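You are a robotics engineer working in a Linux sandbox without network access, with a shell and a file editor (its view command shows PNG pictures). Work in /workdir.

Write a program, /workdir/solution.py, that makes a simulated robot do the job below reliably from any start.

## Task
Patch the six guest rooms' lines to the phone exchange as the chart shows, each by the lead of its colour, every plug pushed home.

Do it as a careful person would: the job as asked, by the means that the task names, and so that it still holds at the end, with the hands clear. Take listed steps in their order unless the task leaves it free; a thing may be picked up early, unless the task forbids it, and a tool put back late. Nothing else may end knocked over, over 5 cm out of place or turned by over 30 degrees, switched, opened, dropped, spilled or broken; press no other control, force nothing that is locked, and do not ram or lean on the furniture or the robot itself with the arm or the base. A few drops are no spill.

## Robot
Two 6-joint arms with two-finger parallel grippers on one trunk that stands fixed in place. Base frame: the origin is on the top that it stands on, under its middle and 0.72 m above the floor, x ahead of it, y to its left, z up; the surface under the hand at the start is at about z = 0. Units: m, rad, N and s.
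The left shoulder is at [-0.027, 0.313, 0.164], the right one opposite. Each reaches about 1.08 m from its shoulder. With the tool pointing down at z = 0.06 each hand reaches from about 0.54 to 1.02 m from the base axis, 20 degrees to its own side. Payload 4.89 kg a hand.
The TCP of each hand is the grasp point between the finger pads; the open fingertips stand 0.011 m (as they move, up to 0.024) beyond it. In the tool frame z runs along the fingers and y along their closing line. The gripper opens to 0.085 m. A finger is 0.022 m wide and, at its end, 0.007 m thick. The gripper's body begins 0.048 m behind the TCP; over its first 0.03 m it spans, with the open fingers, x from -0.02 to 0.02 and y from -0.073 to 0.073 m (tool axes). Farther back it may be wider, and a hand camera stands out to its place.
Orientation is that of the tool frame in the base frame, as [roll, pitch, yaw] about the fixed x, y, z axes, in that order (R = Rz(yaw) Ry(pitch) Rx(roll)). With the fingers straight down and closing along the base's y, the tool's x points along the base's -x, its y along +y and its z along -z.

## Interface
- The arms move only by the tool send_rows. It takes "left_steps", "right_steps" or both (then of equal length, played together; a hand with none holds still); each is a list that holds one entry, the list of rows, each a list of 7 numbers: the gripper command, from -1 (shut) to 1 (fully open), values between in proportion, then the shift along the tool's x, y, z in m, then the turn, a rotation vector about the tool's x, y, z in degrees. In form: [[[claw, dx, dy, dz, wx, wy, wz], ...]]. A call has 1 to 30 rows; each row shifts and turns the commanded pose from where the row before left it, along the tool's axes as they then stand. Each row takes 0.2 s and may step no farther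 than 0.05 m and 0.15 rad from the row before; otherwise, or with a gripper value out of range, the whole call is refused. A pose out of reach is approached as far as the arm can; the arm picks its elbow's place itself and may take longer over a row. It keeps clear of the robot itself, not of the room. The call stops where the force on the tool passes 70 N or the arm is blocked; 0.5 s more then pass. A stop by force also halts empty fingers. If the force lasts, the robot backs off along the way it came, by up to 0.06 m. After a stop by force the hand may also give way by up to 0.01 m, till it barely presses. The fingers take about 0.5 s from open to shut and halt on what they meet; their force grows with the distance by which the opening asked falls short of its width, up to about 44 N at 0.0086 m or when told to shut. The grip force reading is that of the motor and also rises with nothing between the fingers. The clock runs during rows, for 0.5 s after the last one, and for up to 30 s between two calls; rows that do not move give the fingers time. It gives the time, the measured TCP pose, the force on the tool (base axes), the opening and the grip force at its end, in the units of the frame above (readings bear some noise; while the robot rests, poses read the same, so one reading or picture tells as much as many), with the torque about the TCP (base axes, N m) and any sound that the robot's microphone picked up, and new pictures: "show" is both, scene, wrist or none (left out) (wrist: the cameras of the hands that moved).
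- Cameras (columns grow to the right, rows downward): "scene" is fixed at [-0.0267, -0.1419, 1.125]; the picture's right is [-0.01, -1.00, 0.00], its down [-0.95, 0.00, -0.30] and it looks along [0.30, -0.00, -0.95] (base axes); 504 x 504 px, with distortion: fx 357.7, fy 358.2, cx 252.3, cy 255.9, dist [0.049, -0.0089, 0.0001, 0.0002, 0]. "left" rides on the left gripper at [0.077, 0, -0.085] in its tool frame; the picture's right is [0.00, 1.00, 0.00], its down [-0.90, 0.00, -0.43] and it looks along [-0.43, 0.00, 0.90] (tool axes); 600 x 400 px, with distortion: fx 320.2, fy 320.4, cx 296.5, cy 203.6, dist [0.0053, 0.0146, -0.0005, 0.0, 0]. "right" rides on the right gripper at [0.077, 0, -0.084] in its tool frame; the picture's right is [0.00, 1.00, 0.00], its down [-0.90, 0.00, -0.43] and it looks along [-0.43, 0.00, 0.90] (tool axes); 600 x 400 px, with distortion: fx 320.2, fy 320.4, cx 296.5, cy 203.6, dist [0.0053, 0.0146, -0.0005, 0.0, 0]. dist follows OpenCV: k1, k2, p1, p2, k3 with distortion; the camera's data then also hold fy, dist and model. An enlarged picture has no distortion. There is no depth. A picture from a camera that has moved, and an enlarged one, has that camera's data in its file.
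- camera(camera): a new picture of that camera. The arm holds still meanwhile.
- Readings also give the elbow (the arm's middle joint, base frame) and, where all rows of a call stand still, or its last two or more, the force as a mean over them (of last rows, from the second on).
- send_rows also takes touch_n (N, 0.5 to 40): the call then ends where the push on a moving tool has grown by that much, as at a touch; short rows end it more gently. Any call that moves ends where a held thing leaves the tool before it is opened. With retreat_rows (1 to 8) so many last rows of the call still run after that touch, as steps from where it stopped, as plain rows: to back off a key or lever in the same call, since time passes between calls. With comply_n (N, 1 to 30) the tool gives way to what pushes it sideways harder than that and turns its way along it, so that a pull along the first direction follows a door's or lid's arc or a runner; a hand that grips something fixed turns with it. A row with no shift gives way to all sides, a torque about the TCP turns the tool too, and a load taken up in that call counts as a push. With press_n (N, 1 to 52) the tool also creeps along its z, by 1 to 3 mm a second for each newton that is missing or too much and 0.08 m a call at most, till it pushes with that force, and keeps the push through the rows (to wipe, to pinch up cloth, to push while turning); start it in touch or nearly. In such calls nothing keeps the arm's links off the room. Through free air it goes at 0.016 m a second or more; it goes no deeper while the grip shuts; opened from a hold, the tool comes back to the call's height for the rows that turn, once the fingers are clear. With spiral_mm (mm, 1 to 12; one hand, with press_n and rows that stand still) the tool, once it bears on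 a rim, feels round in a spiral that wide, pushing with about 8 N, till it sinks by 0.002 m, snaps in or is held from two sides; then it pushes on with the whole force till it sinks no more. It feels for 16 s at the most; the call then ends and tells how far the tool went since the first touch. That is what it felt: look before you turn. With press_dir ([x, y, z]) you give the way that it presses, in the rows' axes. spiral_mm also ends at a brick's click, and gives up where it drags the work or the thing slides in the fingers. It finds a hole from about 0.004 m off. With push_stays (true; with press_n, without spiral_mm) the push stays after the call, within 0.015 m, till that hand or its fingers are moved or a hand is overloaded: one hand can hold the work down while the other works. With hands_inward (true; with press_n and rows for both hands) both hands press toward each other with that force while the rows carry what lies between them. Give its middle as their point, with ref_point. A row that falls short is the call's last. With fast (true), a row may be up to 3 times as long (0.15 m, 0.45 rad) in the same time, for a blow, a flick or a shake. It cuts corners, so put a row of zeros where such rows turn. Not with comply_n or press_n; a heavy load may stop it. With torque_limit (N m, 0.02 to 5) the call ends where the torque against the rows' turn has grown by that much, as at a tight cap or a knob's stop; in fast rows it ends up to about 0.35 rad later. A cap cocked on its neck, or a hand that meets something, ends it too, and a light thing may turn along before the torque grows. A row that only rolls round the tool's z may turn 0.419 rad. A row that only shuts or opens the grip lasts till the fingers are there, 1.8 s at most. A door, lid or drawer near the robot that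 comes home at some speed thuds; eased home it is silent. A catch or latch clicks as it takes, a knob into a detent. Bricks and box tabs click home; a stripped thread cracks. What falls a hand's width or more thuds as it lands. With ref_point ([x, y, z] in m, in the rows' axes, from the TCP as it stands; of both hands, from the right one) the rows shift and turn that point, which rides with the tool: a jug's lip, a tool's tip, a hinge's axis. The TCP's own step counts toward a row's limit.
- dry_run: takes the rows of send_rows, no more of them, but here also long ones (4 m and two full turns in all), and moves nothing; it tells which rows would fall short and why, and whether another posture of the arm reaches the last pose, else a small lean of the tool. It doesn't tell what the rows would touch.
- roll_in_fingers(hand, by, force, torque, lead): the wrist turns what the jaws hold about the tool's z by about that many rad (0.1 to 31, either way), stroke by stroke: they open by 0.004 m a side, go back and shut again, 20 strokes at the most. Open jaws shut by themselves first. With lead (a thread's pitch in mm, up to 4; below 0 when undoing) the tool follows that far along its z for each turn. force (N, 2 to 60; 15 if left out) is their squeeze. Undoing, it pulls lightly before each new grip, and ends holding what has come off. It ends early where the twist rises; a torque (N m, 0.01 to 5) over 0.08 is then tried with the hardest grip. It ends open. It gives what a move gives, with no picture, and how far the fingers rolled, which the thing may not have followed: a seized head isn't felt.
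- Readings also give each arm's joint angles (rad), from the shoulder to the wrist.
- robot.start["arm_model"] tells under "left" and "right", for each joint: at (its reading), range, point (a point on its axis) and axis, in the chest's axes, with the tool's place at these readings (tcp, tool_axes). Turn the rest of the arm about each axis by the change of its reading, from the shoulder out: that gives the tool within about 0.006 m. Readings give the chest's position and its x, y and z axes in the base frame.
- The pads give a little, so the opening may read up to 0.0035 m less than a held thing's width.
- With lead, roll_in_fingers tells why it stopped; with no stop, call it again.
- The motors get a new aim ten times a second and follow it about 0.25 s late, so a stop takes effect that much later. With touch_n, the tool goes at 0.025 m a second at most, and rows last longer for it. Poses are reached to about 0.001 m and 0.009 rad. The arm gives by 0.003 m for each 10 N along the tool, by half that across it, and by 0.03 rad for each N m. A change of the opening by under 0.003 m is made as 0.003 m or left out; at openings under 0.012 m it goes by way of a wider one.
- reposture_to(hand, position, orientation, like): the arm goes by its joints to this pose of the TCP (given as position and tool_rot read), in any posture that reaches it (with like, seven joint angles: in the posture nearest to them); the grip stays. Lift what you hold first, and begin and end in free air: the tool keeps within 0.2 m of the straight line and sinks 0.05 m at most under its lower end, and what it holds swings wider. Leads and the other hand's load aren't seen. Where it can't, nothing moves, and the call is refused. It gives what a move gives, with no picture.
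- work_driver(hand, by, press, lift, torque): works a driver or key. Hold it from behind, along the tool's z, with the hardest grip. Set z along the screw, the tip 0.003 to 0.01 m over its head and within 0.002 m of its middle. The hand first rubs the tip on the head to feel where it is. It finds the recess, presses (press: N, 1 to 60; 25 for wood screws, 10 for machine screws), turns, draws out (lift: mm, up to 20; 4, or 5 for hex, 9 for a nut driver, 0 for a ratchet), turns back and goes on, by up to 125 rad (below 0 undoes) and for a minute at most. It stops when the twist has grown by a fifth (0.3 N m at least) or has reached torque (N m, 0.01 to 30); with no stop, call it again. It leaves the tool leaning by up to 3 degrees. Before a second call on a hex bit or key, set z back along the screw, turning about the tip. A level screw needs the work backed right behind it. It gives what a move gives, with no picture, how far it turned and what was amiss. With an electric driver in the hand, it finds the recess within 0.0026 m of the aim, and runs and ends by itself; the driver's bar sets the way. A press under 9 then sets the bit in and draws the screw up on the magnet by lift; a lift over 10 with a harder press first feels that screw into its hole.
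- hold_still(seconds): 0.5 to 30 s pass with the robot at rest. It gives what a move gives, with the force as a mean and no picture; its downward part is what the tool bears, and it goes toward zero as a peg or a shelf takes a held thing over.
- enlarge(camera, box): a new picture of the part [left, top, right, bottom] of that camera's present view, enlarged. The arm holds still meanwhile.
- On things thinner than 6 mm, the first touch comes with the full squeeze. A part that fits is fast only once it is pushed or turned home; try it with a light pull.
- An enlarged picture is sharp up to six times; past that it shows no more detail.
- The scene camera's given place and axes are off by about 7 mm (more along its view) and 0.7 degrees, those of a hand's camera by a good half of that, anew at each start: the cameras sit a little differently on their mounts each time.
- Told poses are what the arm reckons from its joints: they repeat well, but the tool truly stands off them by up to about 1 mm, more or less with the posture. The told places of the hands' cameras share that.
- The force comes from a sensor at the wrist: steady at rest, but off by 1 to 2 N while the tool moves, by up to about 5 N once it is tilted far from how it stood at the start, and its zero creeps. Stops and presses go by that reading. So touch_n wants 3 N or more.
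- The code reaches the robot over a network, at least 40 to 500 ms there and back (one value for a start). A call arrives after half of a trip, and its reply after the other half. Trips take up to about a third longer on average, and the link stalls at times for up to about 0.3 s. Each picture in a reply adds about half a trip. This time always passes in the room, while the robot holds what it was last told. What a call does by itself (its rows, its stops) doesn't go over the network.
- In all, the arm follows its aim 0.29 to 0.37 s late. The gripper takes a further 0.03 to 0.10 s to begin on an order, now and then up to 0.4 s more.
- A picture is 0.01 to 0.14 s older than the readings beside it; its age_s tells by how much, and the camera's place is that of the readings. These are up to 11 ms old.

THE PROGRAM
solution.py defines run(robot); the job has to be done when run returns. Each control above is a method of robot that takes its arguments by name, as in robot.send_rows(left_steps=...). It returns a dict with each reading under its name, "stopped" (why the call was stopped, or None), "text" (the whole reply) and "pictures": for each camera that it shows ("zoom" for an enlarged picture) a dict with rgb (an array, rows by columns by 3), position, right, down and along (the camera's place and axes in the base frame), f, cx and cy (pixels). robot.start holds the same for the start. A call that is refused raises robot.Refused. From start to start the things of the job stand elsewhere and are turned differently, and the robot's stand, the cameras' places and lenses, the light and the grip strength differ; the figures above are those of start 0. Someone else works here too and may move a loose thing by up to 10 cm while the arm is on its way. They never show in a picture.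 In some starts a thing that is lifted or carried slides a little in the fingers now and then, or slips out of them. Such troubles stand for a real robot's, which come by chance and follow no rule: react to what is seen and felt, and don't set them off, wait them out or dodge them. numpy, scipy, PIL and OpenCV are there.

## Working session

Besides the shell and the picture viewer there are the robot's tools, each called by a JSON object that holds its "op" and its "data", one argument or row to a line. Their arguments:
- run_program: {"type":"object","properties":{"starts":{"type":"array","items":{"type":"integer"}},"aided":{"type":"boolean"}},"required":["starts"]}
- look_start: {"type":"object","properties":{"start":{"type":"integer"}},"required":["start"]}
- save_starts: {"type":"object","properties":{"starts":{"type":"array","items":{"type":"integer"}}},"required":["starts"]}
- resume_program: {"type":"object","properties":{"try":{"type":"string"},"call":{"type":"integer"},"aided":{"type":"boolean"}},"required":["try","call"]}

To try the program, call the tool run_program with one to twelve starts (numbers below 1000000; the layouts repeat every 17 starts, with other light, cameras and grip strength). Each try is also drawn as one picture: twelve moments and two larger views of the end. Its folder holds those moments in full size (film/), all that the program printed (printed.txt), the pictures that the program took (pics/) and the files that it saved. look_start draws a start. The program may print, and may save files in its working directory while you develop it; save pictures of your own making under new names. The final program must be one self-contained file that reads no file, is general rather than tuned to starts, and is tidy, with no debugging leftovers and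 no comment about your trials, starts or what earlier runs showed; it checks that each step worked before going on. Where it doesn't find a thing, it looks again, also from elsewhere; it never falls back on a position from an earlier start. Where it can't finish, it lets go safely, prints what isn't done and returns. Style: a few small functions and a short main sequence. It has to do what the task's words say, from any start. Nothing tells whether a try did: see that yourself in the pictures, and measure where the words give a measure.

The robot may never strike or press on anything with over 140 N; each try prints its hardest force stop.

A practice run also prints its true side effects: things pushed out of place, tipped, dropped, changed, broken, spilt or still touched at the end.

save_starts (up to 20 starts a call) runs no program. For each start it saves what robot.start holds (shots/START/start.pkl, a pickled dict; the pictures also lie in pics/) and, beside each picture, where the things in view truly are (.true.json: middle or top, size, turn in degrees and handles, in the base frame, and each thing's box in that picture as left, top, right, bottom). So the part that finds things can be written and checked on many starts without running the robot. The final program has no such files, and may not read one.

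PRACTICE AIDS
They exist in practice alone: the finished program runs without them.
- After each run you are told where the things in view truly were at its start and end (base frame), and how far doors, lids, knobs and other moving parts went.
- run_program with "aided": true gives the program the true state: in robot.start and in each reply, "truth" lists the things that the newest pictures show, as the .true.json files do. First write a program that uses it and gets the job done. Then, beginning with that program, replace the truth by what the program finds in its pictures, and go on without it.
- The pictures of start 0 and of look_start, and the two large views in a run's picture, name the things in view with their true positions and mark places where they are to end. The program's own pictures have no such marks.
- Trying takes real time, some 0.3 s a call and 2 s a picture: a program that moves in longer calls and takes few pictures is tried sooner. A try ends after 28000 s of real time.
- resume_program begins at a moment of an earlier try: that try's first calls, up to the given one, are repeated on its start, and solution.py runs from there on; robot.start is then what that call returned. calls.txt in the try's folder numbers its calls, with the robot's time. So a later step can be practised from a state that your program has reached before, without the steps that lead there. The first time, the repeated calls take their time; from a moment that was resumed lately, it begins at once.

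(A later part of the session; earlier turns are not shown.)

```bash
cd /workdir && cat src/f_desk.py
```

```text
# ---------------------------------------------------------------- moving about the desk

CARRY_LEVEL, TRAVEL_LEVEL, LANES = 0.085, 0.11, (-0.09, -0.06, -0.035)
LEAST_HAND_RADIUS, WRIST_RADII = 0.13, (0.29, 0.35)
DESK_BEHIND, DESK_HALF_WIDTH = 0.44, 0.74
CAMERA_POLE = link_solid((0, 0, 0), (0, 0, 0.5), 0.03), Solid(np.vstack(
    [block([-0.055, 0.055], [-0.055, 0.055], [0, 0.02]), block([-0.04, 0.075], [-0.03, 0.03], [0.115])]), False)
NARROW_GAP, WIDE_GAP, LOOKING_GAP = 20 * MM, 26 * MM, 60 * MM

# Postures from which to look at the desk: the hand's yaw and pitch, and the view's angle to the fingers.
FROM_ABOVE = [(yaw, pitch, 15) for yaw in (0, -90, 90) for pitch in (0, 20, 40)]
STRAIGHT_DOWN = (0, 15, 15), (0, 28, 28), (-90, 20, 20), (90, 20, 20)

# The ways to hold a plug so that it can go into a jack, as the hand's frame in the plug's.
JACK_GRIPS = [pose((-back * MM, 0, 0), pitch=lean) @ pose(yaw=yaw)
              for yaw in (0, 180) for back, lean in ((3, 0), (6, 7), (9, 15))]


@dataclass(frozen=True)
class Jack:
    box: int
    number: int

    def frame(self, arm, depth=HOME):
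        """The frame of a plug whose nose is so deep in this jack."""
        return arm.boxes[self.box] @ shift(*JACKS[self.number]) @ shift(depth - NOSE_TIP)

    def approach(self, arm, grip, depth=-3.5 * MM):
        """The places by which a hand comes down in front of this jack."""
        front = arm.place_for(self.frame(arm, depth) @ grip)
        return at_level(front, CARRY_LEVEL), front

    def __str__(self):
        return f"room 11{self.number + 1}" if self.box == GUESTS else f"exchange {'ABCDEF'[self.number]}"


ALL_JACKS = [Jack(box, number) for box in (GUESTS, EXCHANGE) for number in range(len(JACKS))]


@functools.lru_cache
def hand_outline(gap):
    """Points on the fingers, gripper, wrist and camera, in the hand's frame."""
    inner = gap / 2 / MM
    heights, depths, widths = np.transpose([
        (-2.5, 11, inner + 7), (1.5, 11, inner + 12.5), (5.5, 11, inner + 14.5), (35, 11, inner + 16),
        (44, 19, inner + 31), (55, 20, inner + 33), (88, 25, 68), (105, 38, 68), (120, 40, 45), (190, 42, 42),
        (210, 55, 55), (330, 60, 60)])
    points = [block([-105, -80, -55], [-25, 0, 25], [85, 110, 135])]
    for z in [-2.5, 1.5, *np.arange(5.5, 110, 5), *np.arange(120, 331, 30)]:
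        ys = np.linspace(inner if z < 70 else 0, np.interp(z, heights, widths), 3)
        points.append(block(np.linspace(-1, 1, 4) * np.interp(z, heights, depths), [*ys, *-ys], [z]))
    return np.vstack(points) * MM


def finger_solids(arm):
    inner = arm.gap / 2 / MM - 3
    return [Solid(apply(arm.frame, block([-13, 13], [side * inner, side * (inner + 12)], [0, 40]) * MM), False)
            for side in (1, -1)]


def link_solids(arm, frame):
    """The base, shoulder and upper arm with the hand at this frame."""
    joints = arm.joints(frame)
    corners = [(*arm.base, 0.03), *([] if joints is None else joints[:3])]
    return [link_solid(start, end, LINK_RADIUS + 0.015) for start, end in zip(corners, corners[1:])]


def rest_place(arm):
    return np.array([0.27, arm.sign * 0.15, 0.6, 0, 0, 0])


def clearance(points, solids):
    return min((solid.distance(points).min() for solid in solids), default=1.0)


def off_base(arm, place, wrist_radius):
    """The place with the hand leant and drawn away from its own arm's base; None if it is far enough."""
    frame = frame_of(place)
    radius = np.linalg.norm(place[:2] - arm.base)
    out = np.array([*(place[:2] - arm.base), 0]) / radius
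    push = max(0, LEAST_HAND_RADIUS - radius)
    lean = np.arcsin(max(-1, (wrist_radius - radius - push) / WRIST[2])) - np.arcsin(frame[:3, 2] @ out)
    frame = twist([0, 0, 0, *np.cross((0, 0, lean), out)]) @ frame
    return np.array([*(place[:3] + push * out), *place_of(frame, place[3])[3:]]) if lean > 0 else None


def round_base(arm, corners, wrist_radius=WRIST_RADII[0]):
    """The way through the corners, bent where the hand would come too near its own arm's base."""
    places = [corners[0]]
    for start, end in zip(corners, corners[1:]):
        steps = np.linspace(start, end, int(np.linalg.norm((end - start)[:2]) / 0.035) + 2)[1:]
        *between, last = [off_base(arm, place, wrist_radius) for place in steps]
        places += [place for place in between if place is not None] + [end if last is None else last]
    return [*places[:-1], corners[-1]]


class Desk:
    """The two arms, of which one works at a time, and what is known of the things on the desk."""

    def __init__(self, robot):
        self.arms = [Arm(robot, side) for side in ("left", "right")]
        self.working = set(self.arms)
        self.no_direct = False  # DEV
        self.middle, self.solids = shift(0.3), []
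        self.hands = {jack: [] for jack in ALL_JACKS}
        self.wanted, self.seated, self.draped = {}, {}, set()
        self.overview, self.last_seen, self.tried = None, {}, []

    def local(self, points):
        """Points as seen from the middle between the two boxes."""
        return apply(inv(self.middle), points)

    def nearest_first(self, point):
        return sorted(self.arms, key=lambda arm: -arm.sign * self.local(point)[1])

    def seats(self, colour):
        """Where the plugs of a colour sit in their jacks."""
        return [jack.frame(self.arms[0])[:3, 3] for jack in self.seated if self.wanted[jack] == colour]

    def seat(self, jack):
        """Note that a plug sits in this jack, and keep the fingers off it and its stiff end of cord."""
        self.seated[jack] = Solid(apply(jack.frame(self.arms[0]), [*BODY, *ring(-38 * MM, 4 * MM)]))

    def room(self, arm, frame, gap):
        """How far hand and arm stay from the boxes, the chart and the walls; -1 if out of reach."""
        joints = arm.joints(frame)
        if joints is None:
            return -1.0

        def leeway(points):
            x, y, _ = self.local(points).T
            return min(clearance(points, self.solids), DESK_BEHIND - x.max(), DESK_HALF_WIDTH - np.abs(y).max())

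        links = np.linspace(joints[2:-1], joints[3:], 6).reshape(-1, 3)
        return min(leeway(apply(frame, hand_outline(gap))), min(leeway(links), *links[:, 2]) - LINK_RADIUS)

    def over_boxes(self, points, margin=0.055):
        """Which of the points lie over the boxes, behind them or within a margin in front of them."""
        x, y, _ = self.local(points).T
        return (x > -margin) & (np.abs(y) < BOX_SPACING + 0.01)

    def in_lane(self, place, lane, level):
        """The place drawn back to a lane in front of the boxes."""
        x, y, _ = self.local(place[:3])
        return np.array([*apply(self.middle, (min(x, lane), y, 0))[:2], level, *place[3:]])

    def is_free(self, arm, places, first=None):
        """Whether the way through the places is roomy, or at least no tighter than at its ends."""
        room = [self.room(arm, frame_of(place), arm.gap) for place in arm.path(places, 0.025, 15, first)]
        return min(room) >= min(0.012, room[0], max(room[-1], 0)) - 2 * MM

    def route(self, arm, goal, then=()):
        """Places that lead the hand clear of everything to the goal, or None. Leads go by a lane."""
        carrying = arm.gap == 0
        level = CARRY_LEVEL if carrying else TRAVEL_LEVEL
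        first, last = (at_level(place, max(place[2], level)) for place in (arm.aim, goal))
        low = min(first[2], last[2])
        lanes = [[self.in_lane(place, lane, low) for place in (first, last)] for lane in LANES]
        level_way = [at_level(first, low), at_level(last, low)]
        turn_first = [np.array([*first[:3], *last[3:]]), at_level(last, max(first[2], last[2]))]
        if not carrying:
            ways = [[], level_way, turn_first, lanes[1]]
        elif self.over_boxes(np.linspace(first, last, 20)[:, :3]).any():
            ways = [*lanes, level_way]
        else:
            ways = [level_way, *lanes]
        for way, wrist_radius in itertools.product(ways, WRIST_RADII if carrying else WRIST_RADII[:1]):
            places = [*round_base(arm, [first, *way, last], wrist_radius), goal]
            if self.is_free(arm, places, first) and arm.can_reach(*places, *then):
                return places
        return None

    def straighten(self, arm):
        """Stand a steeply leaning hand upright, if need be farther from its arm's base."""
        if frame_of(arm.aim)[2, 2] < 0.85:
            self.back_out(arm)

    def back_out(self, arm):
        """Leave a cramped posture: away from the arm's base, upward and upright."""
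        bearing = np.degrees(np.arctan2(*(arm.aim[:2] - arm.base)[::-1]))
        for up, away, aside in itertools.product((0.04, 0.15), (0.06, 0.15, 0), (0, 0.1, -0.1)):
            moved = arm.aim + [*apply(pose(yaw=bearing), (away, aside, up)), 0, 0, 0]
            places = [at_level(arm.aim, arm.aim[2] + 0.01), moved, moved * [1, 1, 1, 1, 0, 0]]
            if self.is_free(arm, places) and arm.can_reach(*places):
                return arm.go_or_return(*places)
        return False

    def travel(self, arm, goal, then=()):
        places = self.route(arm, goal, then)
        return places is not None and arm.go_or_return(*places)

    def park(self, arm):
        rest = rest_place(arm)
        for _ in range(3):
            if self.travel(arm, rest):
                self.working.discard(arm)
                return
            if not self.travel(arm, rest + [0.1, -arm.sign * 0.1, -0.2, 0, 0, 0]):
                self.back_out(arm)
        raise Trouble(f"the {arm.side} arm did not get out of the way")

    def use(self, arm):
        """Make room for an arm by parking the other one."""
        for other in self.working - {arm}:
            self.park(other)
        self.working.add(arm)

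    def lookouts(self, point, distance, postures):
        """Arms and places from which to look at a point; first those that are new and from which little is hidden."""
        around, found = block(*[np.linspace(-0.09, 0.09, 7)] * 2, [0.01]) + (*point[:2], 0), []
        for rank, (arm, other) in enumerate(itertools.permutations(self.nearest_first(point))):
            solids = self.solids + link_solids(other, frame_of(rest_place(other)))
            for number, posture in enumerate(postures):
                place = arm.viewpoint((*point[:2], 0), distance, *posture)
                frame = frame_of(place)
                if self.room(arm, frame, LOOKING_GAP) > 0.02:
                    rays = np.linspace(around, (frame @ arm.camera_in_hand)[:3, 3], 20)
                    hidden = np.any([solid.distance(rays) < 0 for solid in solids + link_solids(arm, frame)], (0, 1))
                    found.append((40 * hidden.mean() + 8 * rank + number + 2 * self.tries_near(frame, 0.04), arm, place))
        return [(arm, place) for _, arm, place in sorted(found, key=lambda item: item[0])]

    def survey(self, point, size=0.15, distance=0.38, postures=FROM_ABOVE):
        """A look from above at the desk within `size` of a point, or None if no camera gets there."""
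        for arm, place in self.lookouts(point, distance, postures):
            self.use(arm)
            arm.gap = LOOKING_GAP
            if self.travel(arm, place):
                arm.robot.tag = 'survey'  # DEV
                self.tried.append(arm.frame)
                view = arm.look(apply(pose((*point[:2], 0), place[3]), [(-size, 0, 0), (size, 0, 0)]))
                if arm.table_tint is None:
                    around = grid(*[np.linspace(-0.08, 0.08, 40)] * 2, [0])[:, :, 0] + point
                    arm.table_tint = np.median(tints(sample(view.rgb, view.project(around))), (0, 1))
                return self.see(arm, view)
        return None

    def see(self, arm, view):
        """The view with its leads and loose plugs made out."""
        solids = [*self.solids, *CAMERA_POLE, *finger_solids(arm)]
        solids += [solid for each in self.arms for solid in link_solids(each, each.frame)]
        sight = Sight(view, arm.table_tint, solids)
        arm.robot.note(solids=[(q.planes, np.unique(q.points.astype(np.float32), axis=0)[::1 if len(q.points) < 900 else 4], q.coloured) for q in solids], tint=arm.table_tint)  # DEV
        sight.plugs = [plug for plug in sight.plugs if all(
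            np.linalg.norm(view.project(seat) - view.project(plug.frame[:3, 3])) > 0.012 * sight.scale
            for seat in self.seats(plug.colour))]
        self.last_seen.update({plug.colour: plug.frame[:3, 3] for plug in sight.plugs if plug.is_clear})
        return sight

    def tries_near(self, frame, distance):
        """How often a hand has been to about this place for the present jack; in the same posture counts more."""
        return sum(1 + 0.5 * np.allclose(frame, earlier, atol=0.08)
                   for earlier in self.tried if apart(frame, earlier) < distance)


# ---------------------------------------------------------------- getting to know the desk

def raise_arms(desk):
    for arm in sorted(desk.arms, key=lambda arm: arm.sign * arm.aim[1]):
        arm.go(at_level(arm.aim, max(arm.aim[2], 0.33)), (0.36, arm.sign * 0.36, 0.5, 0, 0, 0))


def locate_boxes(desk, arm):
    """Find the boxes from above, looking again until they are in the middle of the picture."""
    for y in (0, 0.15, -0.12):
        middle = shift(0.3, y)
        for _ in range(3):
            arm.go(arm.viewpoint(apply(middle, (0.04, 0, BOX_HEIGHT)), 0.40, slant=15))
            guess, (score, middle) = middle, find_boxes(arm.look())
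            print('boxes', round(score, 2), middle[:2, 3], yaw_of(middle))  # DEV
            if score > 0.45 and apart(guess, middle) < 0.03:
                desk.middle = middle
                desk.solids = [box_solid(middle @ shift(y=side * BOX_SPACING / 2)) for side in (1, -1)]
                return
    raise Trouble("the jack boxes were not found")


def calibrate(desk, arm):
    """Look at the jacks from several sides to learn the camera's mount and the boxes' frames."""
    sightings = []
    arm.mount, arm.boxes, _ = adjust(sightings, desk.middle)
    for aside in (35, 20):
        postures = (0, -20, 0.24), (-aside, -15, 0.2), (0, 0, 0.2), (aside, -15, 0.2)
        for which, (yaw, pitch, distance) in itertools.product((GUESTS, EXCHANGE)[::arm.sign], postures):
            row = apply(arm.boxes[which], block([0], [-0.125, 0.125], [0.01, 0.06]))
            if any(desk.travel(arm, arm.viewpoint(row.mean(0), distance, yaw, lean, 28)) for lean in (pitch, 0)):
                view = arm.look(row)
                sightings.append((view, which, find_jacks(view, arm.boxes[which], which, 0.02)))
                arm.mount, arm.boxes, _ = adjust(sightings, desk.middle)
        sightings = [(view, which, find_jacks(view, arm.boxes[which], which, 3 * MM)) for view, which, _ in sightings]
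        arm.mount, arm.boxes, misfit = adjust(sightings, desk.middle)
        print('calibrated', arm.side, [len(s[2]) for s in sightings], round(misfit, 2), (arm.boxes[0] + arm.boxes[1])[:3, 3] / 2)  # DEV
        counts = np.bincount([which for _, which, jacks in sightings for _ in jacks], minlength=2)
        if counts.min() >= 10 and misfit < 1.5:
            between = np.mean(arm.boxes, axis=0)
            desk.middle = pose((*between[:2, 3], 0), yaw_of(between))
            desk.solids[:2] = map(box_solid, arm.boxes)
            return
    raise Trouble(f"the {arm.side} camera did not make out the jacks")


def learn_reach(desk, arm):
    """Note for each jack the grips in which this arm can bring a plug to it."""
    arm.gap = NARROW_GAP
    desk.travel(arm, arm.place_for(desk.middle @ shift(0, -arm.sign * 0.1, 0.2)))
    for jack, grip in itertools.product(ALL_JACKS, JACK_GRIPS):
        above, front = jack.approach(arm, grip, -5 * MM)
        if desk.route(arm, above, [front]) is not None:
            desk.hands[jack].append((arm, grip))
    print('reach', arm.side, [''.join(str(i) for i, g in enumerate(JACK_GRIPS) if any(a is arm and h is g for a, h in desk.hands[j])) for j in ALL_JACKS])  # DEV


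def study_chart(desk, arm):
    """Read which colour each jack is to get, looking again until the chart is clear."""
    for y in (0, 0.1, -0.1):
        chart = desk.middle @ shift(0.18, y)
        for _ in range(3):
            centre = apply(chart @ SHEET, (0.15, 0, 0))
            any(desk.travel(arm, arm.viewpoint(centre, 0.40, 0, pitch, 19)) for pitch in (-30, -20, -10))
            view = arm.look()
            score, chart = find_chart(view, desk.middle)
            rows = read_chart(view, chart)
            print('chart', round(score, 2), chart[:2, 3], yaw_of(chart), rows)  # DEV
            if rows and score > 0.62:
                desk.solids.append(chart_solid(chart))
                desk.wanted = {Jack(box, number): COLOURS.index(colour)
                               for colour, numbers in rows.items() for box, number in enumerate(numbers)}
                return
    raise Trouble("the chart could not be read")


def get_to_know(desk):
    left, right = desk.arms
    raise_arms(desk)
    desk.use(left)
    locate_boxes(desk, left)
    calibrate(desk, left)
    study_chart(desk, left)
    learn_reach(desk, left)
    desk.use(right)
    calibrate(desk, right)
    learn_reach(desk, right)


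def order_leads(desk):
    """Look over both sides of the desk; the leads' colours, side by side and uppermost first.

    That side begins whose loose ends will be drawn farthest in front of the boxes.
    """
    breaks = np.zeros(len(COLOURS))
    for x, y in ((0.14, -0.37), (-0.08, -0.37), (0.14, 0.37), (-0.08, 0.37)):
        sight = desk.survey(apply(desk.middle, (x, y, 0)))
        breaks += [sight.breaks(colour) if sight else 0 for colour in range(len(COLOURS))]
    ys = [desk.local(desk.last_seen.get(colour, (0, -1, 0)))[1] for colour in range(len(COLOURS))]
    inward = {jack: desk.local(jack.frame(desk.arms[0])[:3, 3])[1] * np.sign(ys[colour]) for jack, colour in desk.wanted.items()}
    first_side = ys[desk.wanted[min((jack for jack in inward if inward[jack] > 0), key=inward.get)]]
    print('breaks', dict(zip(COLOURS, breaks.tolist())))  # DEV
    return sorted(range(len(COLOURS)), key=lambda colour: (ys[colour] * first_side < 0, abs(ys[colour]) > BOX_SPACING, breaks[colour], abs(ys[colour])))
```

```bash
cd /workdir && head -c 29000 src/g_work.py
```

```text
# ---------------------------------------------------------------- choosing how to take a lead

HOVER = shift(z=0.08)
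CORD_GAP = 18 * MM
ANY_GRIPS = [pose(pitch=lean) @ pose(yaw=yaw) for yaw in (0, 180) for lean in (0, 12, -12, 25, -25, 38, -38)]
SEARCH_SPOTS = [(x, y, 0) for x in (-0.28, -0.08, 0.12, 0.3) for y in (-0.6, -0.37, -0.12, 0.12, 0.37, 0.6)]


@dataclass
class Grasp:
    """A hand's frame around a plug or its cord.

    `grip` is that frame as seen from the plug, and `jack` the one to which it can go straight.
    """
    cost: float
    arm: Arm
    plug: Plug
    frame: np.ndarray
    grip: np.ndarray
    gap: float
    jack: Jack = None
    by_cord: bool = False


def has_room(desk, arm, frame, gap):
    """Whether the open hand fits there, clear of the furniture, the cartons and the seated plugs."""
    points = apply(frame, hand_outline(gap))
    low = points[points[:, 2] < 0.066]
    in_carton = [desk.overview.label_at(low * [1, 1, 0] + [0, 0, z]) == CARTON for z in (0.012, 0.05)]
    return (arm.radius(frame) > 0.225 and not np.all(in_carton, axis=0).any()
            and clearance(low, desk.seated.values()) > 0 and desk.room(arm, frame, gap) > 2.5 * MM)


def clutter(plug, frame, gap):
    """How much of other leads lies between the open fingers, and of any lead under their tips."""
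    ys = np.linspace(-1, 1, 30) * (gap / 2 + 9 * MM)
    labels = plug.sight.label_at(apply(frame, grid(np.arange(-13, 14, 2) * MM, ys, [0])[:, :, 0]))
    return np.mean((labels <= WHITE) & ((labels != plug.colour) | (np.abs(ys) > gap / 2)))


def awkwardness(desk, arm, plug, frame, gap, shyness):
    """What speaks against putting the open hand there; infinite if it does not fit. `shyness` weighs clutter."""
    points = apply(frame, hand_outline(gap))
    plugs = [*desk.seated.values(), *(other.solid for other in plug.sight.plugs if other.is_clear)]
    to_plugs = clearance(points[points[:, 2] < 0.045], plugs)
    if to_plugs < 0 or not has_room(desk, arm, frame, gap):
        return np.inf
    lean = np.degrees(np.arccos(min(1, frame[2, 2])))
    return (lean / 30 + max(0, 5 - to_plugs / MM) / 12 + shyness * clutter(plug, frame, gap)
            + 0.3 * (arm not in desk.working) + desk.tries_near(frame, 0.012))


def off_table(frame, gap):
    """The shift along z that keeps the open fingers just above the table."""
    return shift(z=max(0, 0.9 * MM - apply(frame, hand_outline(gap))[:, 2].min()))


def plug_grasps(desk, plug, jacks):
    """The ways to take a plug by its body; those in which it can go straight to the first jack cost least."""
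    hands = [(arm, grip, jack, 1.5 * rank) for rank, jack in enumerate(jacks) for arm, grip in desk.hands[jack]]
    hands += itertools.product(desk.arms, ANY_GRIPS, [None], [2.5])
    postures = [(WIDE_GAP, 0), *((NARROW_GAP, roll) for roll in (0, 10, -10, 20, -20))]
    for (arm, grip, jack, cost), (gap, roll) in itertools.product(hands, postures):
        tilted = plug.frame @ pose(roll=roll)
        raised = off_table(tilted @ grip, gap) @ grip
        if raised[2, 3] < 5 * MM and not (jack and abs(roll) > 10):
            frame = tilted @ raised
            turn = arm.place_for(frame)[3] - arm.place_for(jack.frame(arm) @ grip)[3] if jack else 0
            cost += 9 * bool(jack and desk.no_direct)  # DEV
            cost += (awkwardness(desk, arm, plug, frame, gap, 3) + abs(roll) / 10 + 0.8 * (grip[1, 1] < 0)
                     + 2 * (abs(turn) > 200) + 4 * max(0, 0.8 - plug.score))
            yield Grasp(cost, arm, plug, frame, raised, gap, jack)


def cord_grasps(desk, plug):
    """The ways to take a lead by its cord, the nearer to the plug the better."""
    bits = list(plug.sight.find_cord(plug.colour)) + [plug.frame @ shift(-26 * MM, 0, -PLUG_LEVEL)] * plug.is_clear
    for bit in sorted(bits, key=lambda bit: apart(bit, plug.frame))[:24]:
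        if any(np.linalg.norm(seat - bit[:3, 3]) < 0.07 for seat in desk.seats(plug.colour)):
            continue
        bit = bit @ pose(yaw=180 * ((inv(bit) @ plug.frame)[0, 3] < 0))
        bit = min((bit @ shift(y=aside * MM) for aside in (0, 2, -2, 4, -4)),
                  key=lambda frame: clutter(plug, frame @ shift(z=2 * MM), CORD_GAP))
        length = apart(bit, plug.frame)
        for arm, grip in itertools.product(desk.arms, ANY_GRIPS):
            frame = off_table(bit @ grip, CORD_GAP) @ bit @ grip
            cost = 3.5 + awkwardness(desk, arm, plug, frame, CORD_GAP, 20) + 0.8 * (grip[1, 1] < 0) + 15 * length
            yield Grasp(cost, arm, plug, frame, shift(-min(length, 0.06)) @ grip, CORD_GAP, by_cord=True)


def grasps(desk, plugs, jacks):
    """All the ways to take these plugs; of a lead's two, the one nearer to the boxes goes first."""
    for plug in plugs:
        for grasp in itertools.chain(plug_grasps(desk, plug, jacks) if plug.is_clear else [], cord_grasps(desk, plug)):
            grasp.cost += 12 * abs(desk.local(plug.frame[:3, 3])[1])
            if np.isfinite(grasp.cost):
                yield grasp


def choose(desk, options):
    """The cheapest grasp that its arm reaches, with the route to the place above it."""
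    refused = []
    for grasp in sorted(options, key=lambda grasp: grasp.cost):
        arm, place = grasp.arm, grasp.arm.place_for(grasp.frame)
        if sum(other.by_cord == grasp.by_cord for other in refused) > 30 or any(
                other.arm is arm and np.allclose(grasp.frame, other.frame, atol=0.01) for other in refused):
            continue
        desk.use(arm)
        arm.gap = grasp.gap
        places = desk.route(arm, place_of(grasp.frame @ HOVER, place[3]), then=[place])
        if places is not None:
            return grasp, places
        refused.append(grasp)
    raise Trouble("no hand fits around the lead")


def search(desk, colour):
    """Looks for a lead: where it was last seen, at what may be its plug or cord, and ever farther off."""
    last = desk.last_seen.get(colour, desk.middle[:3, 3])
    hints = [(last, 1), *((spot, 0) for spot in apply(desk.middle, SEARCH_SPOTS))]
    hints += [(seat - (0.07, 0, 0), 0.15) for seat in desk.seats(colour)]
    visited = []
    while hints:
        hints.sort(key=lambda hint: hint[1] - np.linalg.norm(hint[0] - last))
        spot, _ = hints.pop()
        if (desk.local(spot)[0] > DESK_BEHIND - 0.08 or clearance(spot + (0, 0, 0.07), desk.solids) < 0
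                or any(np.linalg.norm(spot - other) < 0.1 for other in visited)):
            continue
        visited.append(spot)
        if sight := desk.survey(spot):
            cord = list(sight.find_cord(colour))
            hints += [(plug.frame[:3, 3], 0.3) for plug in sight.plugs if plug.colour == colour and plug.score > 0.4]
            hints += [(bit[:3, 3], 0.1) for bit in cord if not sight.view.shows(bit[:3, 3], margin=40)]
            yield sight, cord


def loose_plugs(desk, colour):
    """A lead's loose plugs or, if none shows clearly, the best guess at its loose end."""
    guesses, start = [], [*desk.seats(colour), desk.middle[:3, 3]][0]
    for looks, (sight, cord) in enumerate(search(desk, colour)):
        plugs = [plug for plug in sight.plugs if plug.colour == colour and plug.in_view]
        if any(plug.is_clear and desk.tries_near(plug.frame, 0.015) < 6 for plug in plugs):
            return [plug for plug in plugs if plug.is_clear]
        guesses += plugs + [Plug(colour, bit, min(0.3, np.linalg.norm(bit[:3, 3] - start) / 3), sight) for bit in cord]
        if looks >= 6 and len(guesses) > 10:
            return [max(guesses, key=lambda guess: guess.score - 0.07 * desk.tries_near(guess.frame, 0.03))]
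    raise Trouble("the lead was not found")


def look_closer(desk, grasp):
    """The plug as it shows from above the grasp; the earlier guess if it does not show clearly."""
    arm, aimed = grasp.arm, grasp.plug
    around = apply(pose(grasp.frame[:3, 3], yaw_of(grasp.frame)), block([-0.055, 0.055], [-0.085, 0.085], [0]))
    arm.robot.tag = 'hover'  # DEV
    sight = desk.see(arm, arm.look(around))
    near = [plug for plug in sight.plugs if plug.colour == aimed.colour and apart(plug.frame, aimed.frame) < 0.015]
    shown = [aimed, *(plug for plug in sight.plugs if plug.is_clear)]
    sight.plugs += [plug for plug in desk.overview.plugs if all(apart(plug.frame, other.frame) > 0.012 for other in shown)]
    if not (near or grasp.by_cord):
        raise Trouble("the plug is no longer there")
    return [plug for plug in near if plug.is_clear] or [Plug(aimed.colour, aimed.frame, aimed.score * bool(near), sight)]


def hover_over(desk, plugs, jacks):
    """Bring a hand above the handiest plug, looking again until the grasp is settled."""
    grasp, places = choose(desk, grasps(desk, plugs, jacks))
    for _ in range(3):
        if not grasp.arm.go_or_return(*places):
            break
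        before, (grasp, places) = grasp, choose(desk, grasps(desk, look_closer(desk, grasp), jacks))
        if grasp.arm is before.arm and apart(grasp.frame, before.frame) < 0.03 and np.allclose(grasp.frame, before.frame, atol=0.25):
            break
    print('  grasp', grasp.arm.side, 'cord' if grasp.by_cord else 'direct' if grasp.jack else 'relay', 'score %.2f' % grasp.plug.score, (desk.local(grasp.frame[:3, 3]) * 1e3).round(), place_of(grasp.frame)[3:].round(), grasp.gap, grasp.arm.robot.error(grasp.plug))  # DEV
    desk.tried.append(grasp.frame)
    if not grasp.arm.go_or_return(*places[-1:] if apart(grasp.arm.frame, frame_of(places[-1])) < 0.02 else places):
        raise Trouble("the hand did not get above the lead")
    return grasp


# ---------------------------------------------------------------- taking, carrying and laying down

ON_ITS_SIDE, FLAT, ASKEW = 14.45 * MM, 15.7 * MM, 21.5 * MM
LIFTED_CORD, FREE_CORD = 0.15, 0.35
GENTLE = 8

# Shapes to give a lead whose plug lies tipped: how far it is drawn from a seated end, or spread from a loose one.
LEAD_SHAPES = [(0.385, 0.13), (0.22, 0.2), (0.41, 0.08), (0.3, 0.25), (0.17, 0.16)]


def holds(grasp):
    least, most = (1 * MM, 9 * MM) if grasp.by_cord else (12.5 * MM, ASKEW)
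    return least < grasp.arm.read("finger_gap") < most


def holds_flat(arm):
    return ON_ITS_SIDE < arm.read("finger_gap") < FLAT


def lower(arm, place):
    """Go down to a place, slowly at the end; tells whether nothing was in the way."""
    start = place + (arm.aim - place) * min(1, 0.018 / np.linalg.norm((arm.aim - place)[:3]))
    return arm.go(*np.linspace(start, place, 9), step=5 * MM, touch_n=GENTLE) or apart(arm.frame, frame_of(place)) < 4 * MM


def rise(arm):
    """Draw the hand back along its fingers, and up to the height at which it carries."""
    hand = frame_of(arm.aim)
    way = np.clip((CARRY_LEVEL - hand[2, 3]) / hand[2, 2], 0.01, 0.09 if hand[2, 2] > 0.7 else 0.015)
    back = place_of(hand @ shift(z=way), arm.aim[3])
    return arm.go(back, at_level(back, max(back[2], CARRY_LEVEL)), step=5 * MM, touch_n=GENTLE)


def let_go(arm, least_gap=CORD_GAP):
    arm.set_gap(np.clip(arm.read("finger_gap") + 6 * MM, least_gap, FULL_GAP))
    any(rise(arm) for _ in range(2))


def lift(arm):
    """Lift a lead; one that lies under a patched cord is first drawn out from beneath it."""
    low = arm.aim + [0, 0, 3 * MM, 0, 0, 0]
    if rise(arm):
        return True
    arm.go(low, step=3 * MM)
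    outs = [low + [x, y, 0, 0, 0, 0] for x, y in ((-0.05, 0), (-0.03, 0.04), (-0.03, -0.04))]
    out = next((out for out in outs if arm.can_reach(out)), None)
    return out is not None and arm.go_or_return(out, step=3 * MM, touch_n=GENTLE) and rise(arm)


def take(desk, grasp):
    """Go down, shut the fingers and lift."""
    arm = grasp.arm
    if not lower(arm, place_of(grasp.frame, arm.aim[3])):
        rise(arm)
        raise Trouble("something is in the way of the fingers")
    arm.set_gap(0)
    print('  took', arm.read("finger_gap"), arm.read("gripper_force"))  # DEV
    if not (holds(grasp) and lift(arm) and holds(grasp)):
        raise Trouble("the lead did not come up in the fingers")


def carry(desk, grasp, goal, then):
    """Carry the lead to the goal, stopping if it catches; False if there is no way there."""
    arm = grasp.arm
    places = desk.route(arm, goal, then)
    if places is None:
        return False
    way = np.array(arm.path(places, 0.02, 90))[:, :3]
    if desk.over_boxes(way, 0.02).any():
        desk.draped.add(grasp.plug.colour)
    if arm.go(*places, step=0.02, touch_n=GENTLE) and holds(grasp):
        return True
    if holds(grasp):
        arm.go_back(touch_n=GENTLE)
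    desk.last_seen[grasp.plug.colour] = arm.frame[:3, 3]
    desk.tried += [frame_of(place) @ inv(grasp.grip) for place in then]
    raise Trouble("the lead caught or slipped on the way")


def draw_clear(desk, arm, seat):
    """Raise the slack between a seated plug and the held one, and let it down well in front of the boxes."""
    start = arm.aim
    for lane, length in ((-0.16, 0.36), (-0.11, 0.36), (-0.11, 0.3), (-0.07, 0.3)):
        low = desk.in_lane(start, lane, CARRY_LEVEL)
        high = at_level(low, seat[2] + np.sqrt(max(0.01, length ** 2 - np.sum((low[:2] - seat[:2]) ** 2))))
        places = round_base(arm, [start, high, low, start])
        if arm.can_reach(*places):
            print('  draw', lane, length, high[2].round(2))  # DEV
            arm.go_or_return(*places, step=0.02, touch_n=GENTLE)
            return


def unhandiness(desk, spot, jacks):
    """How hard it would be to take a plug from this spot straight to one of the jacks, from 0 to 5."""
    frames = [(arm, spot @ grip) for jack in jacks for arm, grip in desk.hands[jack]]
    costs = [np.clip(60 * max(0.275 - arm.radius(frame), arm.radius(frame) - 0.88), 0, 5) for arm, frame in frames]
    for cost, (arm, frame) in sorted(zip(costs, frames), key=lambda item: item[0]):
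        if (desk.room(arm, frame, WIDE_GAP) > 0.012 and desk.room(arm, frame @ HOVER @ HOVER, WIDE_GAP) > 0.01
                and has_room(desk, arm, frame, WIDE_GAP)):
            return cost
    return 5


def cord_needed(desk, seat, point):
    """The length of the way from a seated plug to a point, round the corner of the boxes."""
    x, y, _ = desk.local(point)
    corner = apply(desk.middle, (min(x, -0.05), np.clip(y, -BOX_SPACING, BOX_SPACING), 0))
    return np.linalg.norm((seat - corner)[:2]) + np.linalg.norm((point - corner)[:2])


def strain(desk, plug, lying, spot, shape):
    """How ill a spot suits the lead's other end. `shape`, if any, is the span and spread to give the lead."""
    span, spread = shape or (FREE_CORD, 0.06)
    cost = 0
    for seat in desk.seats(plug.colour):
        slack = span - cord_needed(desk, seat, spot[:3, 3])
        cost += 70 * abs(slack) if shape else 40 * max(0, -slack)
    for twin in other_plugs(desk, plug):
        if twin.colour == plug.colour:
            beside, moved = apply(inv(lying), [twin.frame[:3, 3], spot[:3, 3]])[:, 1]
            cost += 30 * max(0, spread - (beside - moved) * np.sign(beside))
    return cost


def other_plugs(desk, plug):
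    return [other for other in desk.overview.plugs if other.is_clear and apart(other.frame, plug.frame) > 0.012]


def free_spots(desk, grasp, jacks, shape):
    """Costs and frames of the spots in the open to which a plug could be moved.

    A cord that is pushed back or bent aside arches up and tips its plug over. So the spots fan out
    from a point on the cord, and those that draw it a little straighter cost least.
    """
    plug, lying = grasp.plug, grasp.frame @ inv(grasp.grip)
    lying = pose((*lying[:2, 3], PLUG_LEVEL), yaw_of(lying))
    solids = [*desk.solids, *CAMERA_POLE, *(other.solid for other in other_plugs(desk, plug))]
    for pull, swing in itertools.product(np.arange(-0.16, 0.25, 0.02), np.arange(-96, 97, 8)):
        pivot = lying @ pose((min(pull, 0) - LIFTED_CORD, 0, 0), swing)
        spot = pivot @ pose((max(pull, 0) + LIFTED_CORD, 0, 0), swing / 4)
        around = apply(spot, block(np.arange(-35, 36, 5), np.arange(-24, 25, 3), [0]) * MM)
        room, tail = clearance(around, solids), apply(spot, block([-0.12, -0.09, -0.06], [0], [0]))
        if (room < 0.01 or desk.over_boxes(around).any() or clearance(tail, desk.solids) < 0
                or min(np.linalg.norm(spot[:2, 3] - arm.base) for arm in desk.arms) < 0.14):
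            continue
        labels = desk.overview.label_at(around)
        cost = 25 * np.mean(labels < BARE) - 21 * np.mean(labels == plug.colour) + 1.5 * np.mean(labels == HIDDEN)
        cost += 25 * max(0, 0.02 - pull) + 4 * max(0, pull) + (swing / 50) ** 2 + strain(desk, plug, lying, spot, shape)
        cost += 30 * max(0, 0.04 - room) + 8 * max(0, desk.local(spot[:3, 3])[0] - 0.17)
        yield cost + unhandiness(desk, spot, jacks) + 0.5 * desk.tries_near(spot, 0.03), spot


def ways_to_lay(desk, grasp, spots, gap):
    """The spot and the hand's place for each way to lay a plug down, the best first."""
    options = [(cost + abs(roll) / 30, roll, spot) for cost, spot in spots for roll in (0, 20, -20)]
    arm, offered = grasp.arm, []
    for _, roll, spot in sorted(options, key=lambda option: option[0]):
        frame = spot @ pose(roll=roll) @ grasp.grip
        frame = shift(z=1 * MM) @ off_table(frame, gap) @ frame
        place, spine = arm.place_for(frame), apply(frame, np.linspace((0, 0, 0), WRIST, 5))
        if (arm.radius(frame) > 0.24 and abs(place[3] - arm.place_for(grasp.frame)[3]) < 200
                and cdist(spine[:, :2], [(0, 0), *(each.base for each in desk.arms)]).min() > 0.14
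                and not any(roll == other_roll and apart(spot, other) < 0.03 for other, other_roll in offered)
                and all(has_room(desk, arm, frame @ shift(z=back), gap) for back in (0, 0.015))):
            offered.append((spot, roll))
            arm.roll = f'{_:.1f} {roll}'  # DEV
            yield spot, place


def lay_down(desk, grasp, jacks, shapes):
    """Lay the plug where it can be taken anew; if its cord had tipped it, give the lead the next shape."""
    arm, gap = grasp.arm, CORD_GAP if grasp.by_cord else WIDE_GAP
    tipped = bool(grasp.jack) or not (grasp.by_cord or holds_flat(arm))
    spots = free_spots(desk, grasp, jacks, next(shapes) if tipped else None)
    for spot, place in itertools.islice(ways_to_lay(desk, grasp, spots, gap), 25):
        if carry(desk, grasp, at_level(place, CARRY_LEVEL), [place]):
            print('  lay', arm.roll, (desk.local(spot[:3, 3]) * 1e3).round(), round(yaw_of(spot)), 'TIPPED' * tipped)  # DEV
            lower(arm, place)
            peek(grasp, spot)  # DEV
            let_go(arm, gap)
            desk.straighten(arm)
            desk.last_seen[grasp.plug.colour] = spot[:3, 3]
            return
    raise Trouble("no free spot is in reach")


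def set_down(desk):
    """Lower whatever a hand still holds until it rests, and let go."""
    for arm in desk.arms:
        if arm.gap == 0:
            if arm.read("finger_gap") > 1 * MM and arm.aim[2] > 0.02:
                lower(arm, at_level(arm.aim, 0.012))
            let_go(arm)
            desk.straighten(arm)


# ---------------------------------------------------------------- plugging in

def aimed_grip(desk, grasp, jack):
    """Look how the plug really sits in the fingers; the grip by which to aim it, or None."""
    arm = grasp.arm
    expected = arm.frame @ inv(grasp.grip)
    arm.robot.tag = 'held'  # DEV
    score, x, z, pitch = fit_held_plug(arm.look(apply(expected, [(-0.034, 0, 0), (0.04, 0, 0)])), expected)
    arm.robot.note(grip=grasp.grip, colour=grasp.plug.colour)  # DEV
    print(f'  held {score:.2f} x {x / MM:.1f} z {z / MM:.1f} pitch {pitch:.1f} gap', arm.read("finger_gap"), arm.robot.error(Plug(grasp.plug.colour, expected, 0, None)))  # DEV
    nose = shift(NOSE_TIP - 3 * MM)
    for slant in np.clip([0, pitch / 2, pitch], -6, 6) if score > -0.3 else []:
        grip = nose @ pose(pitch=slant) @ inv(nose) @ inv(pose((x, 0, z), pitch=pitch)) @ grasp.grip
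        if grip[2, 2] > 0.955 and desk.room(arm, jack.frame(arm) @ grip, FLAT) > 0.5 * MM and arm.can_reach(*jack.approach(arm, grip)):
            return grip
    return None


def push(arm, jack, grip, depth):
    """Aim the nose so deep into the jack; how deep it got and how hard it is pushed."""
    arm.move(place_of(jack.frame(arm, depth) @ grip, arm.aim[3]), step=2 * MM)
    reached = (inv(jack.frame(arm, 0)) @ arm.frame @ inv(grip))[0, 3]
    print(f'    push {depth / MM:.1f} -> {reached / MM:.1f}', arm.read("ft_force"), arm.heard)  # DEV
    return reached, -arm.read("ft_force") @ jack.frame(arm)[:3, 0]


def push_home(arm, jack, grip):
    """Push harder and harder until the plug snaps in, then ease off."""
    arm.heard = ""
    for depth in (20 * MM, 24 * MM, 28 * MM):
        reached, _ = push(arm, jack, grip, depth)
        if "snap" in arm.heard or reached < 4 * MM:
            break
    push(arm, jack, grip, reached)
    return "snap" in arm.heard


def insert(arm, jack, grip):
    """Feel for the jack's mouth, and push the plug home where its nose goes in freely."""
    for y, z in np.array([(0, 0), (0, -1.7), (0, 1.7), (1.5, 0), (-1.5, 0), (0, -3.4), (0, 3.4)]) * MM:
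        aimed = shift(0, y, z) @ grip
        _, idle = push(arm, jack, aimed, -3 * MM)
        if arm.read("finger_gap") < 12.5 * MM:
            break
        _, force = push(arm, jack, aimed, 6 * MM)
        if force - idle < 12 and push_home(arm, jack, aimed):
            print(f'  in at {y / MM:.1f} {z / MM:.1f}')  # DEV
            return True
        push(arm, jack, aimed, -3 * MM)
    print('  NOT IN')  # DEV
    return False


def plug_in(desk, grasp):
    """Take the held plug to its jack and push it home; tells whether this grasp allowed that."""
    arm, jack = grasp.arm, grasp.jack
    above, front = jack.approach(arm, grasp.grip)
    if not (holds_flat(arm) and carry(desk, grasp, above, [front])):
        return False
    grip, colour = aimed_grip(desk, grasp, jack), grasp.plug.colour
    if grip is not None and colour in desk.draped and desk.seats(colour):
        desk.draped.discard(colour)
        draw_clear(desk, arm, desk.seats(colour)[0])
        grip = aimed_grip(desk, grasp, jack)
    if grip is None:
        return False
    above, front = jack.approach(arm, grip)
    if arm.go(above) and lower(arm, front) and insert(arm, jack, grip):
        let_go(arm)
        return True
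    rise(arm)
    return False


def connect(desk, colour, jacks):
    """Put a loose plug of this colour into one of the jacks, laying it down and taking it anew as needed."""
    desk.tried, shapes = [], itertools.cycle(LEAD_SHAPES)
    for attempt in range(12):
        if desk.arms[0].robot.moves > CAP: break  # DEV
        plugs = []
        try:
            print(f'{COLOURS[colour]} -> {jacks[0]}  call {desk.arms[0].robot.n} t {desk.arms[0].robot.state["time"]}')  # DEV
            plugs = loose_plugs(desk, colour)
            desk.overview = plugs[0].sight
            meddle(desk, plugs, jacks, attempt)  # DEV
            grasp = hover_over(desk, plugs, jacks)
            take(desk, grasp)
            if grasp.jack and plug_in(desk, grasp):
                seat = grasp.jack.frame(grasp.arm)[:3, 3]
                trail = grasp.plug.frame[:3, 3] - seat
                desk.last_seen[colour] = seat + trail * min(1, 0.22 / np.linalg.norm(trail)) - [0.03, 0, 0]
                desk.seat(grasp.jack)
                print('  OTHER JACK' * (grasp.jack != jacks[0]))  # DEV
                return True
            lay_down(desk, grasp, jacks, shapes)
        except Trouble as trouble:
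            print(f"Trying the {COLOURS[colour]} lead again: {trouble}.")
            desk.tried += [plug.frame for plug in plugs]
            set_down(desk)
    return False


def patch(desk, colour):
    """Connect a lead's two ends, by preference first at the box on whose side it lies."""
    side = desk.local(desk.last_seen.get(colour, desk.middle[:3, 3]))[1]
    jacks = [jack for jack in ALL_JACKS[::1 if side > 0 else -1] if desk.wanted[jack] == colour and desk.hands[jack]]
    while (empty := [jack for jack in jacks if jack not in desk.seated]) and connect(desk, colour, empty):
        pass


def press_again(desk, jack, depth):
    """Take hold of a plug that sits only so deep in its jack, and push it home."""
    for arm, grip in desk.hands[jack]:
        desk.use(arm)
        arm.gap = NARROW_GAP
        above, around = jack.approach(arm, grip, depth)
        if desk.travel(arm, above, [around]):
            if lower(arm, around):
                arm.set_gap(0)
                push_home(arm, jack, grip)
                arm.set_gap(NARROW_GAP)
            rise(arm)
            return


def inspect(desk):
    """Look at the jacks from straight above; how deep the plug sits in each that has its colour."""
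    depths = {}
    for box in (GUESTS, EXCHANGE):
        sight = desk.survey(apply(desk.arms[0].boxes[box], (-2 * MM, 0, 0)), 0.095, 0.3, STRAIGHT_DOWN)
        arm = next(iter(desk.working))
        for jack in [jack for jack in ALL_JACKS if jack.box == box]:
            seat = jack.frame(arm)
            if sight and sight.view.shows(apply(seat, [*BODY, *BOOT])).all():
                plug = sight.fit_plug(desk.wanted[jack], seat[:3, 3], [yaw_of(seat)])
                x, y, _ = (inv(seat) @ plug.frame)[:3, 3]
                print('inspect', jack, COLOURS[plug.colour], round(plug.score, 2), round(x / MM, 1), round(y / MM, 1))  # DEV
                if plug.score > (0.15 if jack in desk.seated else 0.65) and abs(y) < 5 * MM:
                    depths[jack] = HOME + x
            elif jack in desk.seated:
                depths[jack] = HOME
    return depths


def check_jacks(desk):
    """Push in any plug that stands out, and note which jacks are served."""
    for jack, depth in (depths := inspect(desk)).items():
        if depth < HOME - 2 * MM or jack not in desk.seated:
            print('PRESS AGAIN', jack, depth)  # DEV
            press_again(desk, jack, min(depth, HOME))
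    desk.seated.clear()
    for jack in depths:
        desk.seat(jack)


def finish(desk):
    """Let go of everything, take the hands away and say what is not done."""
    set_down(desk)
    for arm in list(desk.working):
        with contextlib.suppress(Trouble):
            desk.park(arm)
    for jack in ALL_JACKS:
        if jack not in desk.seated:
            print(f"Not done: {jack} is not patched.")


def run(robot):
    robot = Tap(robot)  # DEV
    desk = Desk(robot)
    robot.desk = desk  # DEV
    try:
        get_to_know(desk)
        order = order_leads(desk)
        for _ in range(3):
            for colour in order:
                patch(desk, colour)
            check_jacks(desk)
            if robot.moves > CAP: break  # DEV
            if len(desk.seated) == len(ALL_JACKS):
                break
        desk.survey(apply(desk.middle, (-0.06, 0, 0)), 0.17)  # DEV
    except (Trouble, robot.Refused) as trouble:
        print(f"Giving up: {trouble}.")
    finish(desk)
    print('LEFT', [str(j) for j in ALL_JACKS if j not in desk.seated], robot.n, robot.state['time'])  # DEV
```

```bash
cd /workdir && tail -c +29001 src/g_work.py; cat src/dev_log.py; cat names.py
```

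```text
import pickle, time, builtins
_out = open('out.txt', 'w')
np.set_printoptions(precision=4, suppress=True, linewidth=200)
def print(*a, **k):
    builtins.print(*a, **k, file=_out, flush=True)
class Tap:
    """Dev wrapper: logs calls and pictures."""
    def __init__(s, robot):
        s.r = robot; s.start = robot.start; s.Refused = robot.Refused; s.n = s.moves = 0; s.tag = ''; s.state = {k: v for k, v in robot.start.items() if k not in ('pictures', 'text')}
        s.f = open('log.pkl', 'wb'); s.truth = robot.start.get('truth'); s.desk = None; s.dry = open('dry.txt', 'w')
    def note(s, **k):
        if s.f.tell() > 30e6 and 'pic' in k: s.f = open(f'log{s.n:05d}.pkl', 'wb')
        pickle.dump(dict(n=s.n, tag=s.tag, **k), s.f); s.f.flush()
    def error(s, plug):
        T = [t for t in s.truth or [] if COLOURS[plug.colour]+' phone' in t['name'] and 'yaw' in t]
        if not T: return ''
        t = min(T, key=lambda t: np.linalg.norm(t['centre'] - plug.frame[:3, 3]))
        return 'true ' + str((apply(inv(plug.frame), t['centre'])*1e3 - [4.8, 0, 0]).round(1)) + f" {t.get('tilt')}"
    def __getattr__(s, name):
        fn = getattr(s.r, name)
        def call(**k):
            o = fn(**k); s.n += 1; s.moves += name != 'dry_run'
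            if 'time' in o: s.state = {a: v for a, v in o.items() if a not in ('pictures', 'text', 'truth')}
            if name in ('camera', 'enlarge'):
                p = dict(list(o['pictures'].values())[0]); s.truth = o.get('truth')
                p['rgb'] = cv2.imencode('.png', p['rgb'])[1]; x = {}
                if s.desk:
                    a = s.desk.arms[k['camera'] == 'right']
                    x = dict(mount=a.mount, boxes=a.boxes, tint=a.table_tint, hand=a.frame)
                s.note(pic=p, side=k['camera'], state=s.state, truth=o.get('truth'), **x); s.tag = ''
            elif name == 'dry_run':
                if 'fall short' in o['text']: builtins.print(s.n, o['text'][:230], file=s.dry, flush=True)
            else:
                if o['stopped'] or 'out of reach' in o['text']:
                    print('   !!', s.n, [l[:200] for l in o['text'].split('\n') if 'stopped' in l or 'out of reach' in l])
                for l in o['text'].split('\n'):
                    if 'heard' in l and l.strip() != 'heard: snap': print('   !!', s.n, l)
            return o
        return call
CAP = 750
def meddle(desk, plugs, jacks, attempt): pass
def peek(grasp, spot): pass
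import symtable,builtins,sys,re
src=open('solution.py').read(); top=symtable.symtable(src,'solution.py','exec')
known={s.get_name() for s in top.get_symbols() if s.is_assigned() or s.is_imported() or s.is_namespace()}
def walk(t):
    for s in t.get_symbols():
        if s.is_global() and s.is_referenced() and s.get_name() not in known and not hasattr(builtins,s.get_name()): print('UNDEFINED',t.get_name(),s.get_name())
    for c in t.get_children(): walk(c)
walk(top)
for n in known|set(re.findall(r'def (\w+)',src)):
    if len(re.findall(r'\b'+n+r'\b',src))<2 and n!='run' and n[0]!='_': print('unused',n)
```

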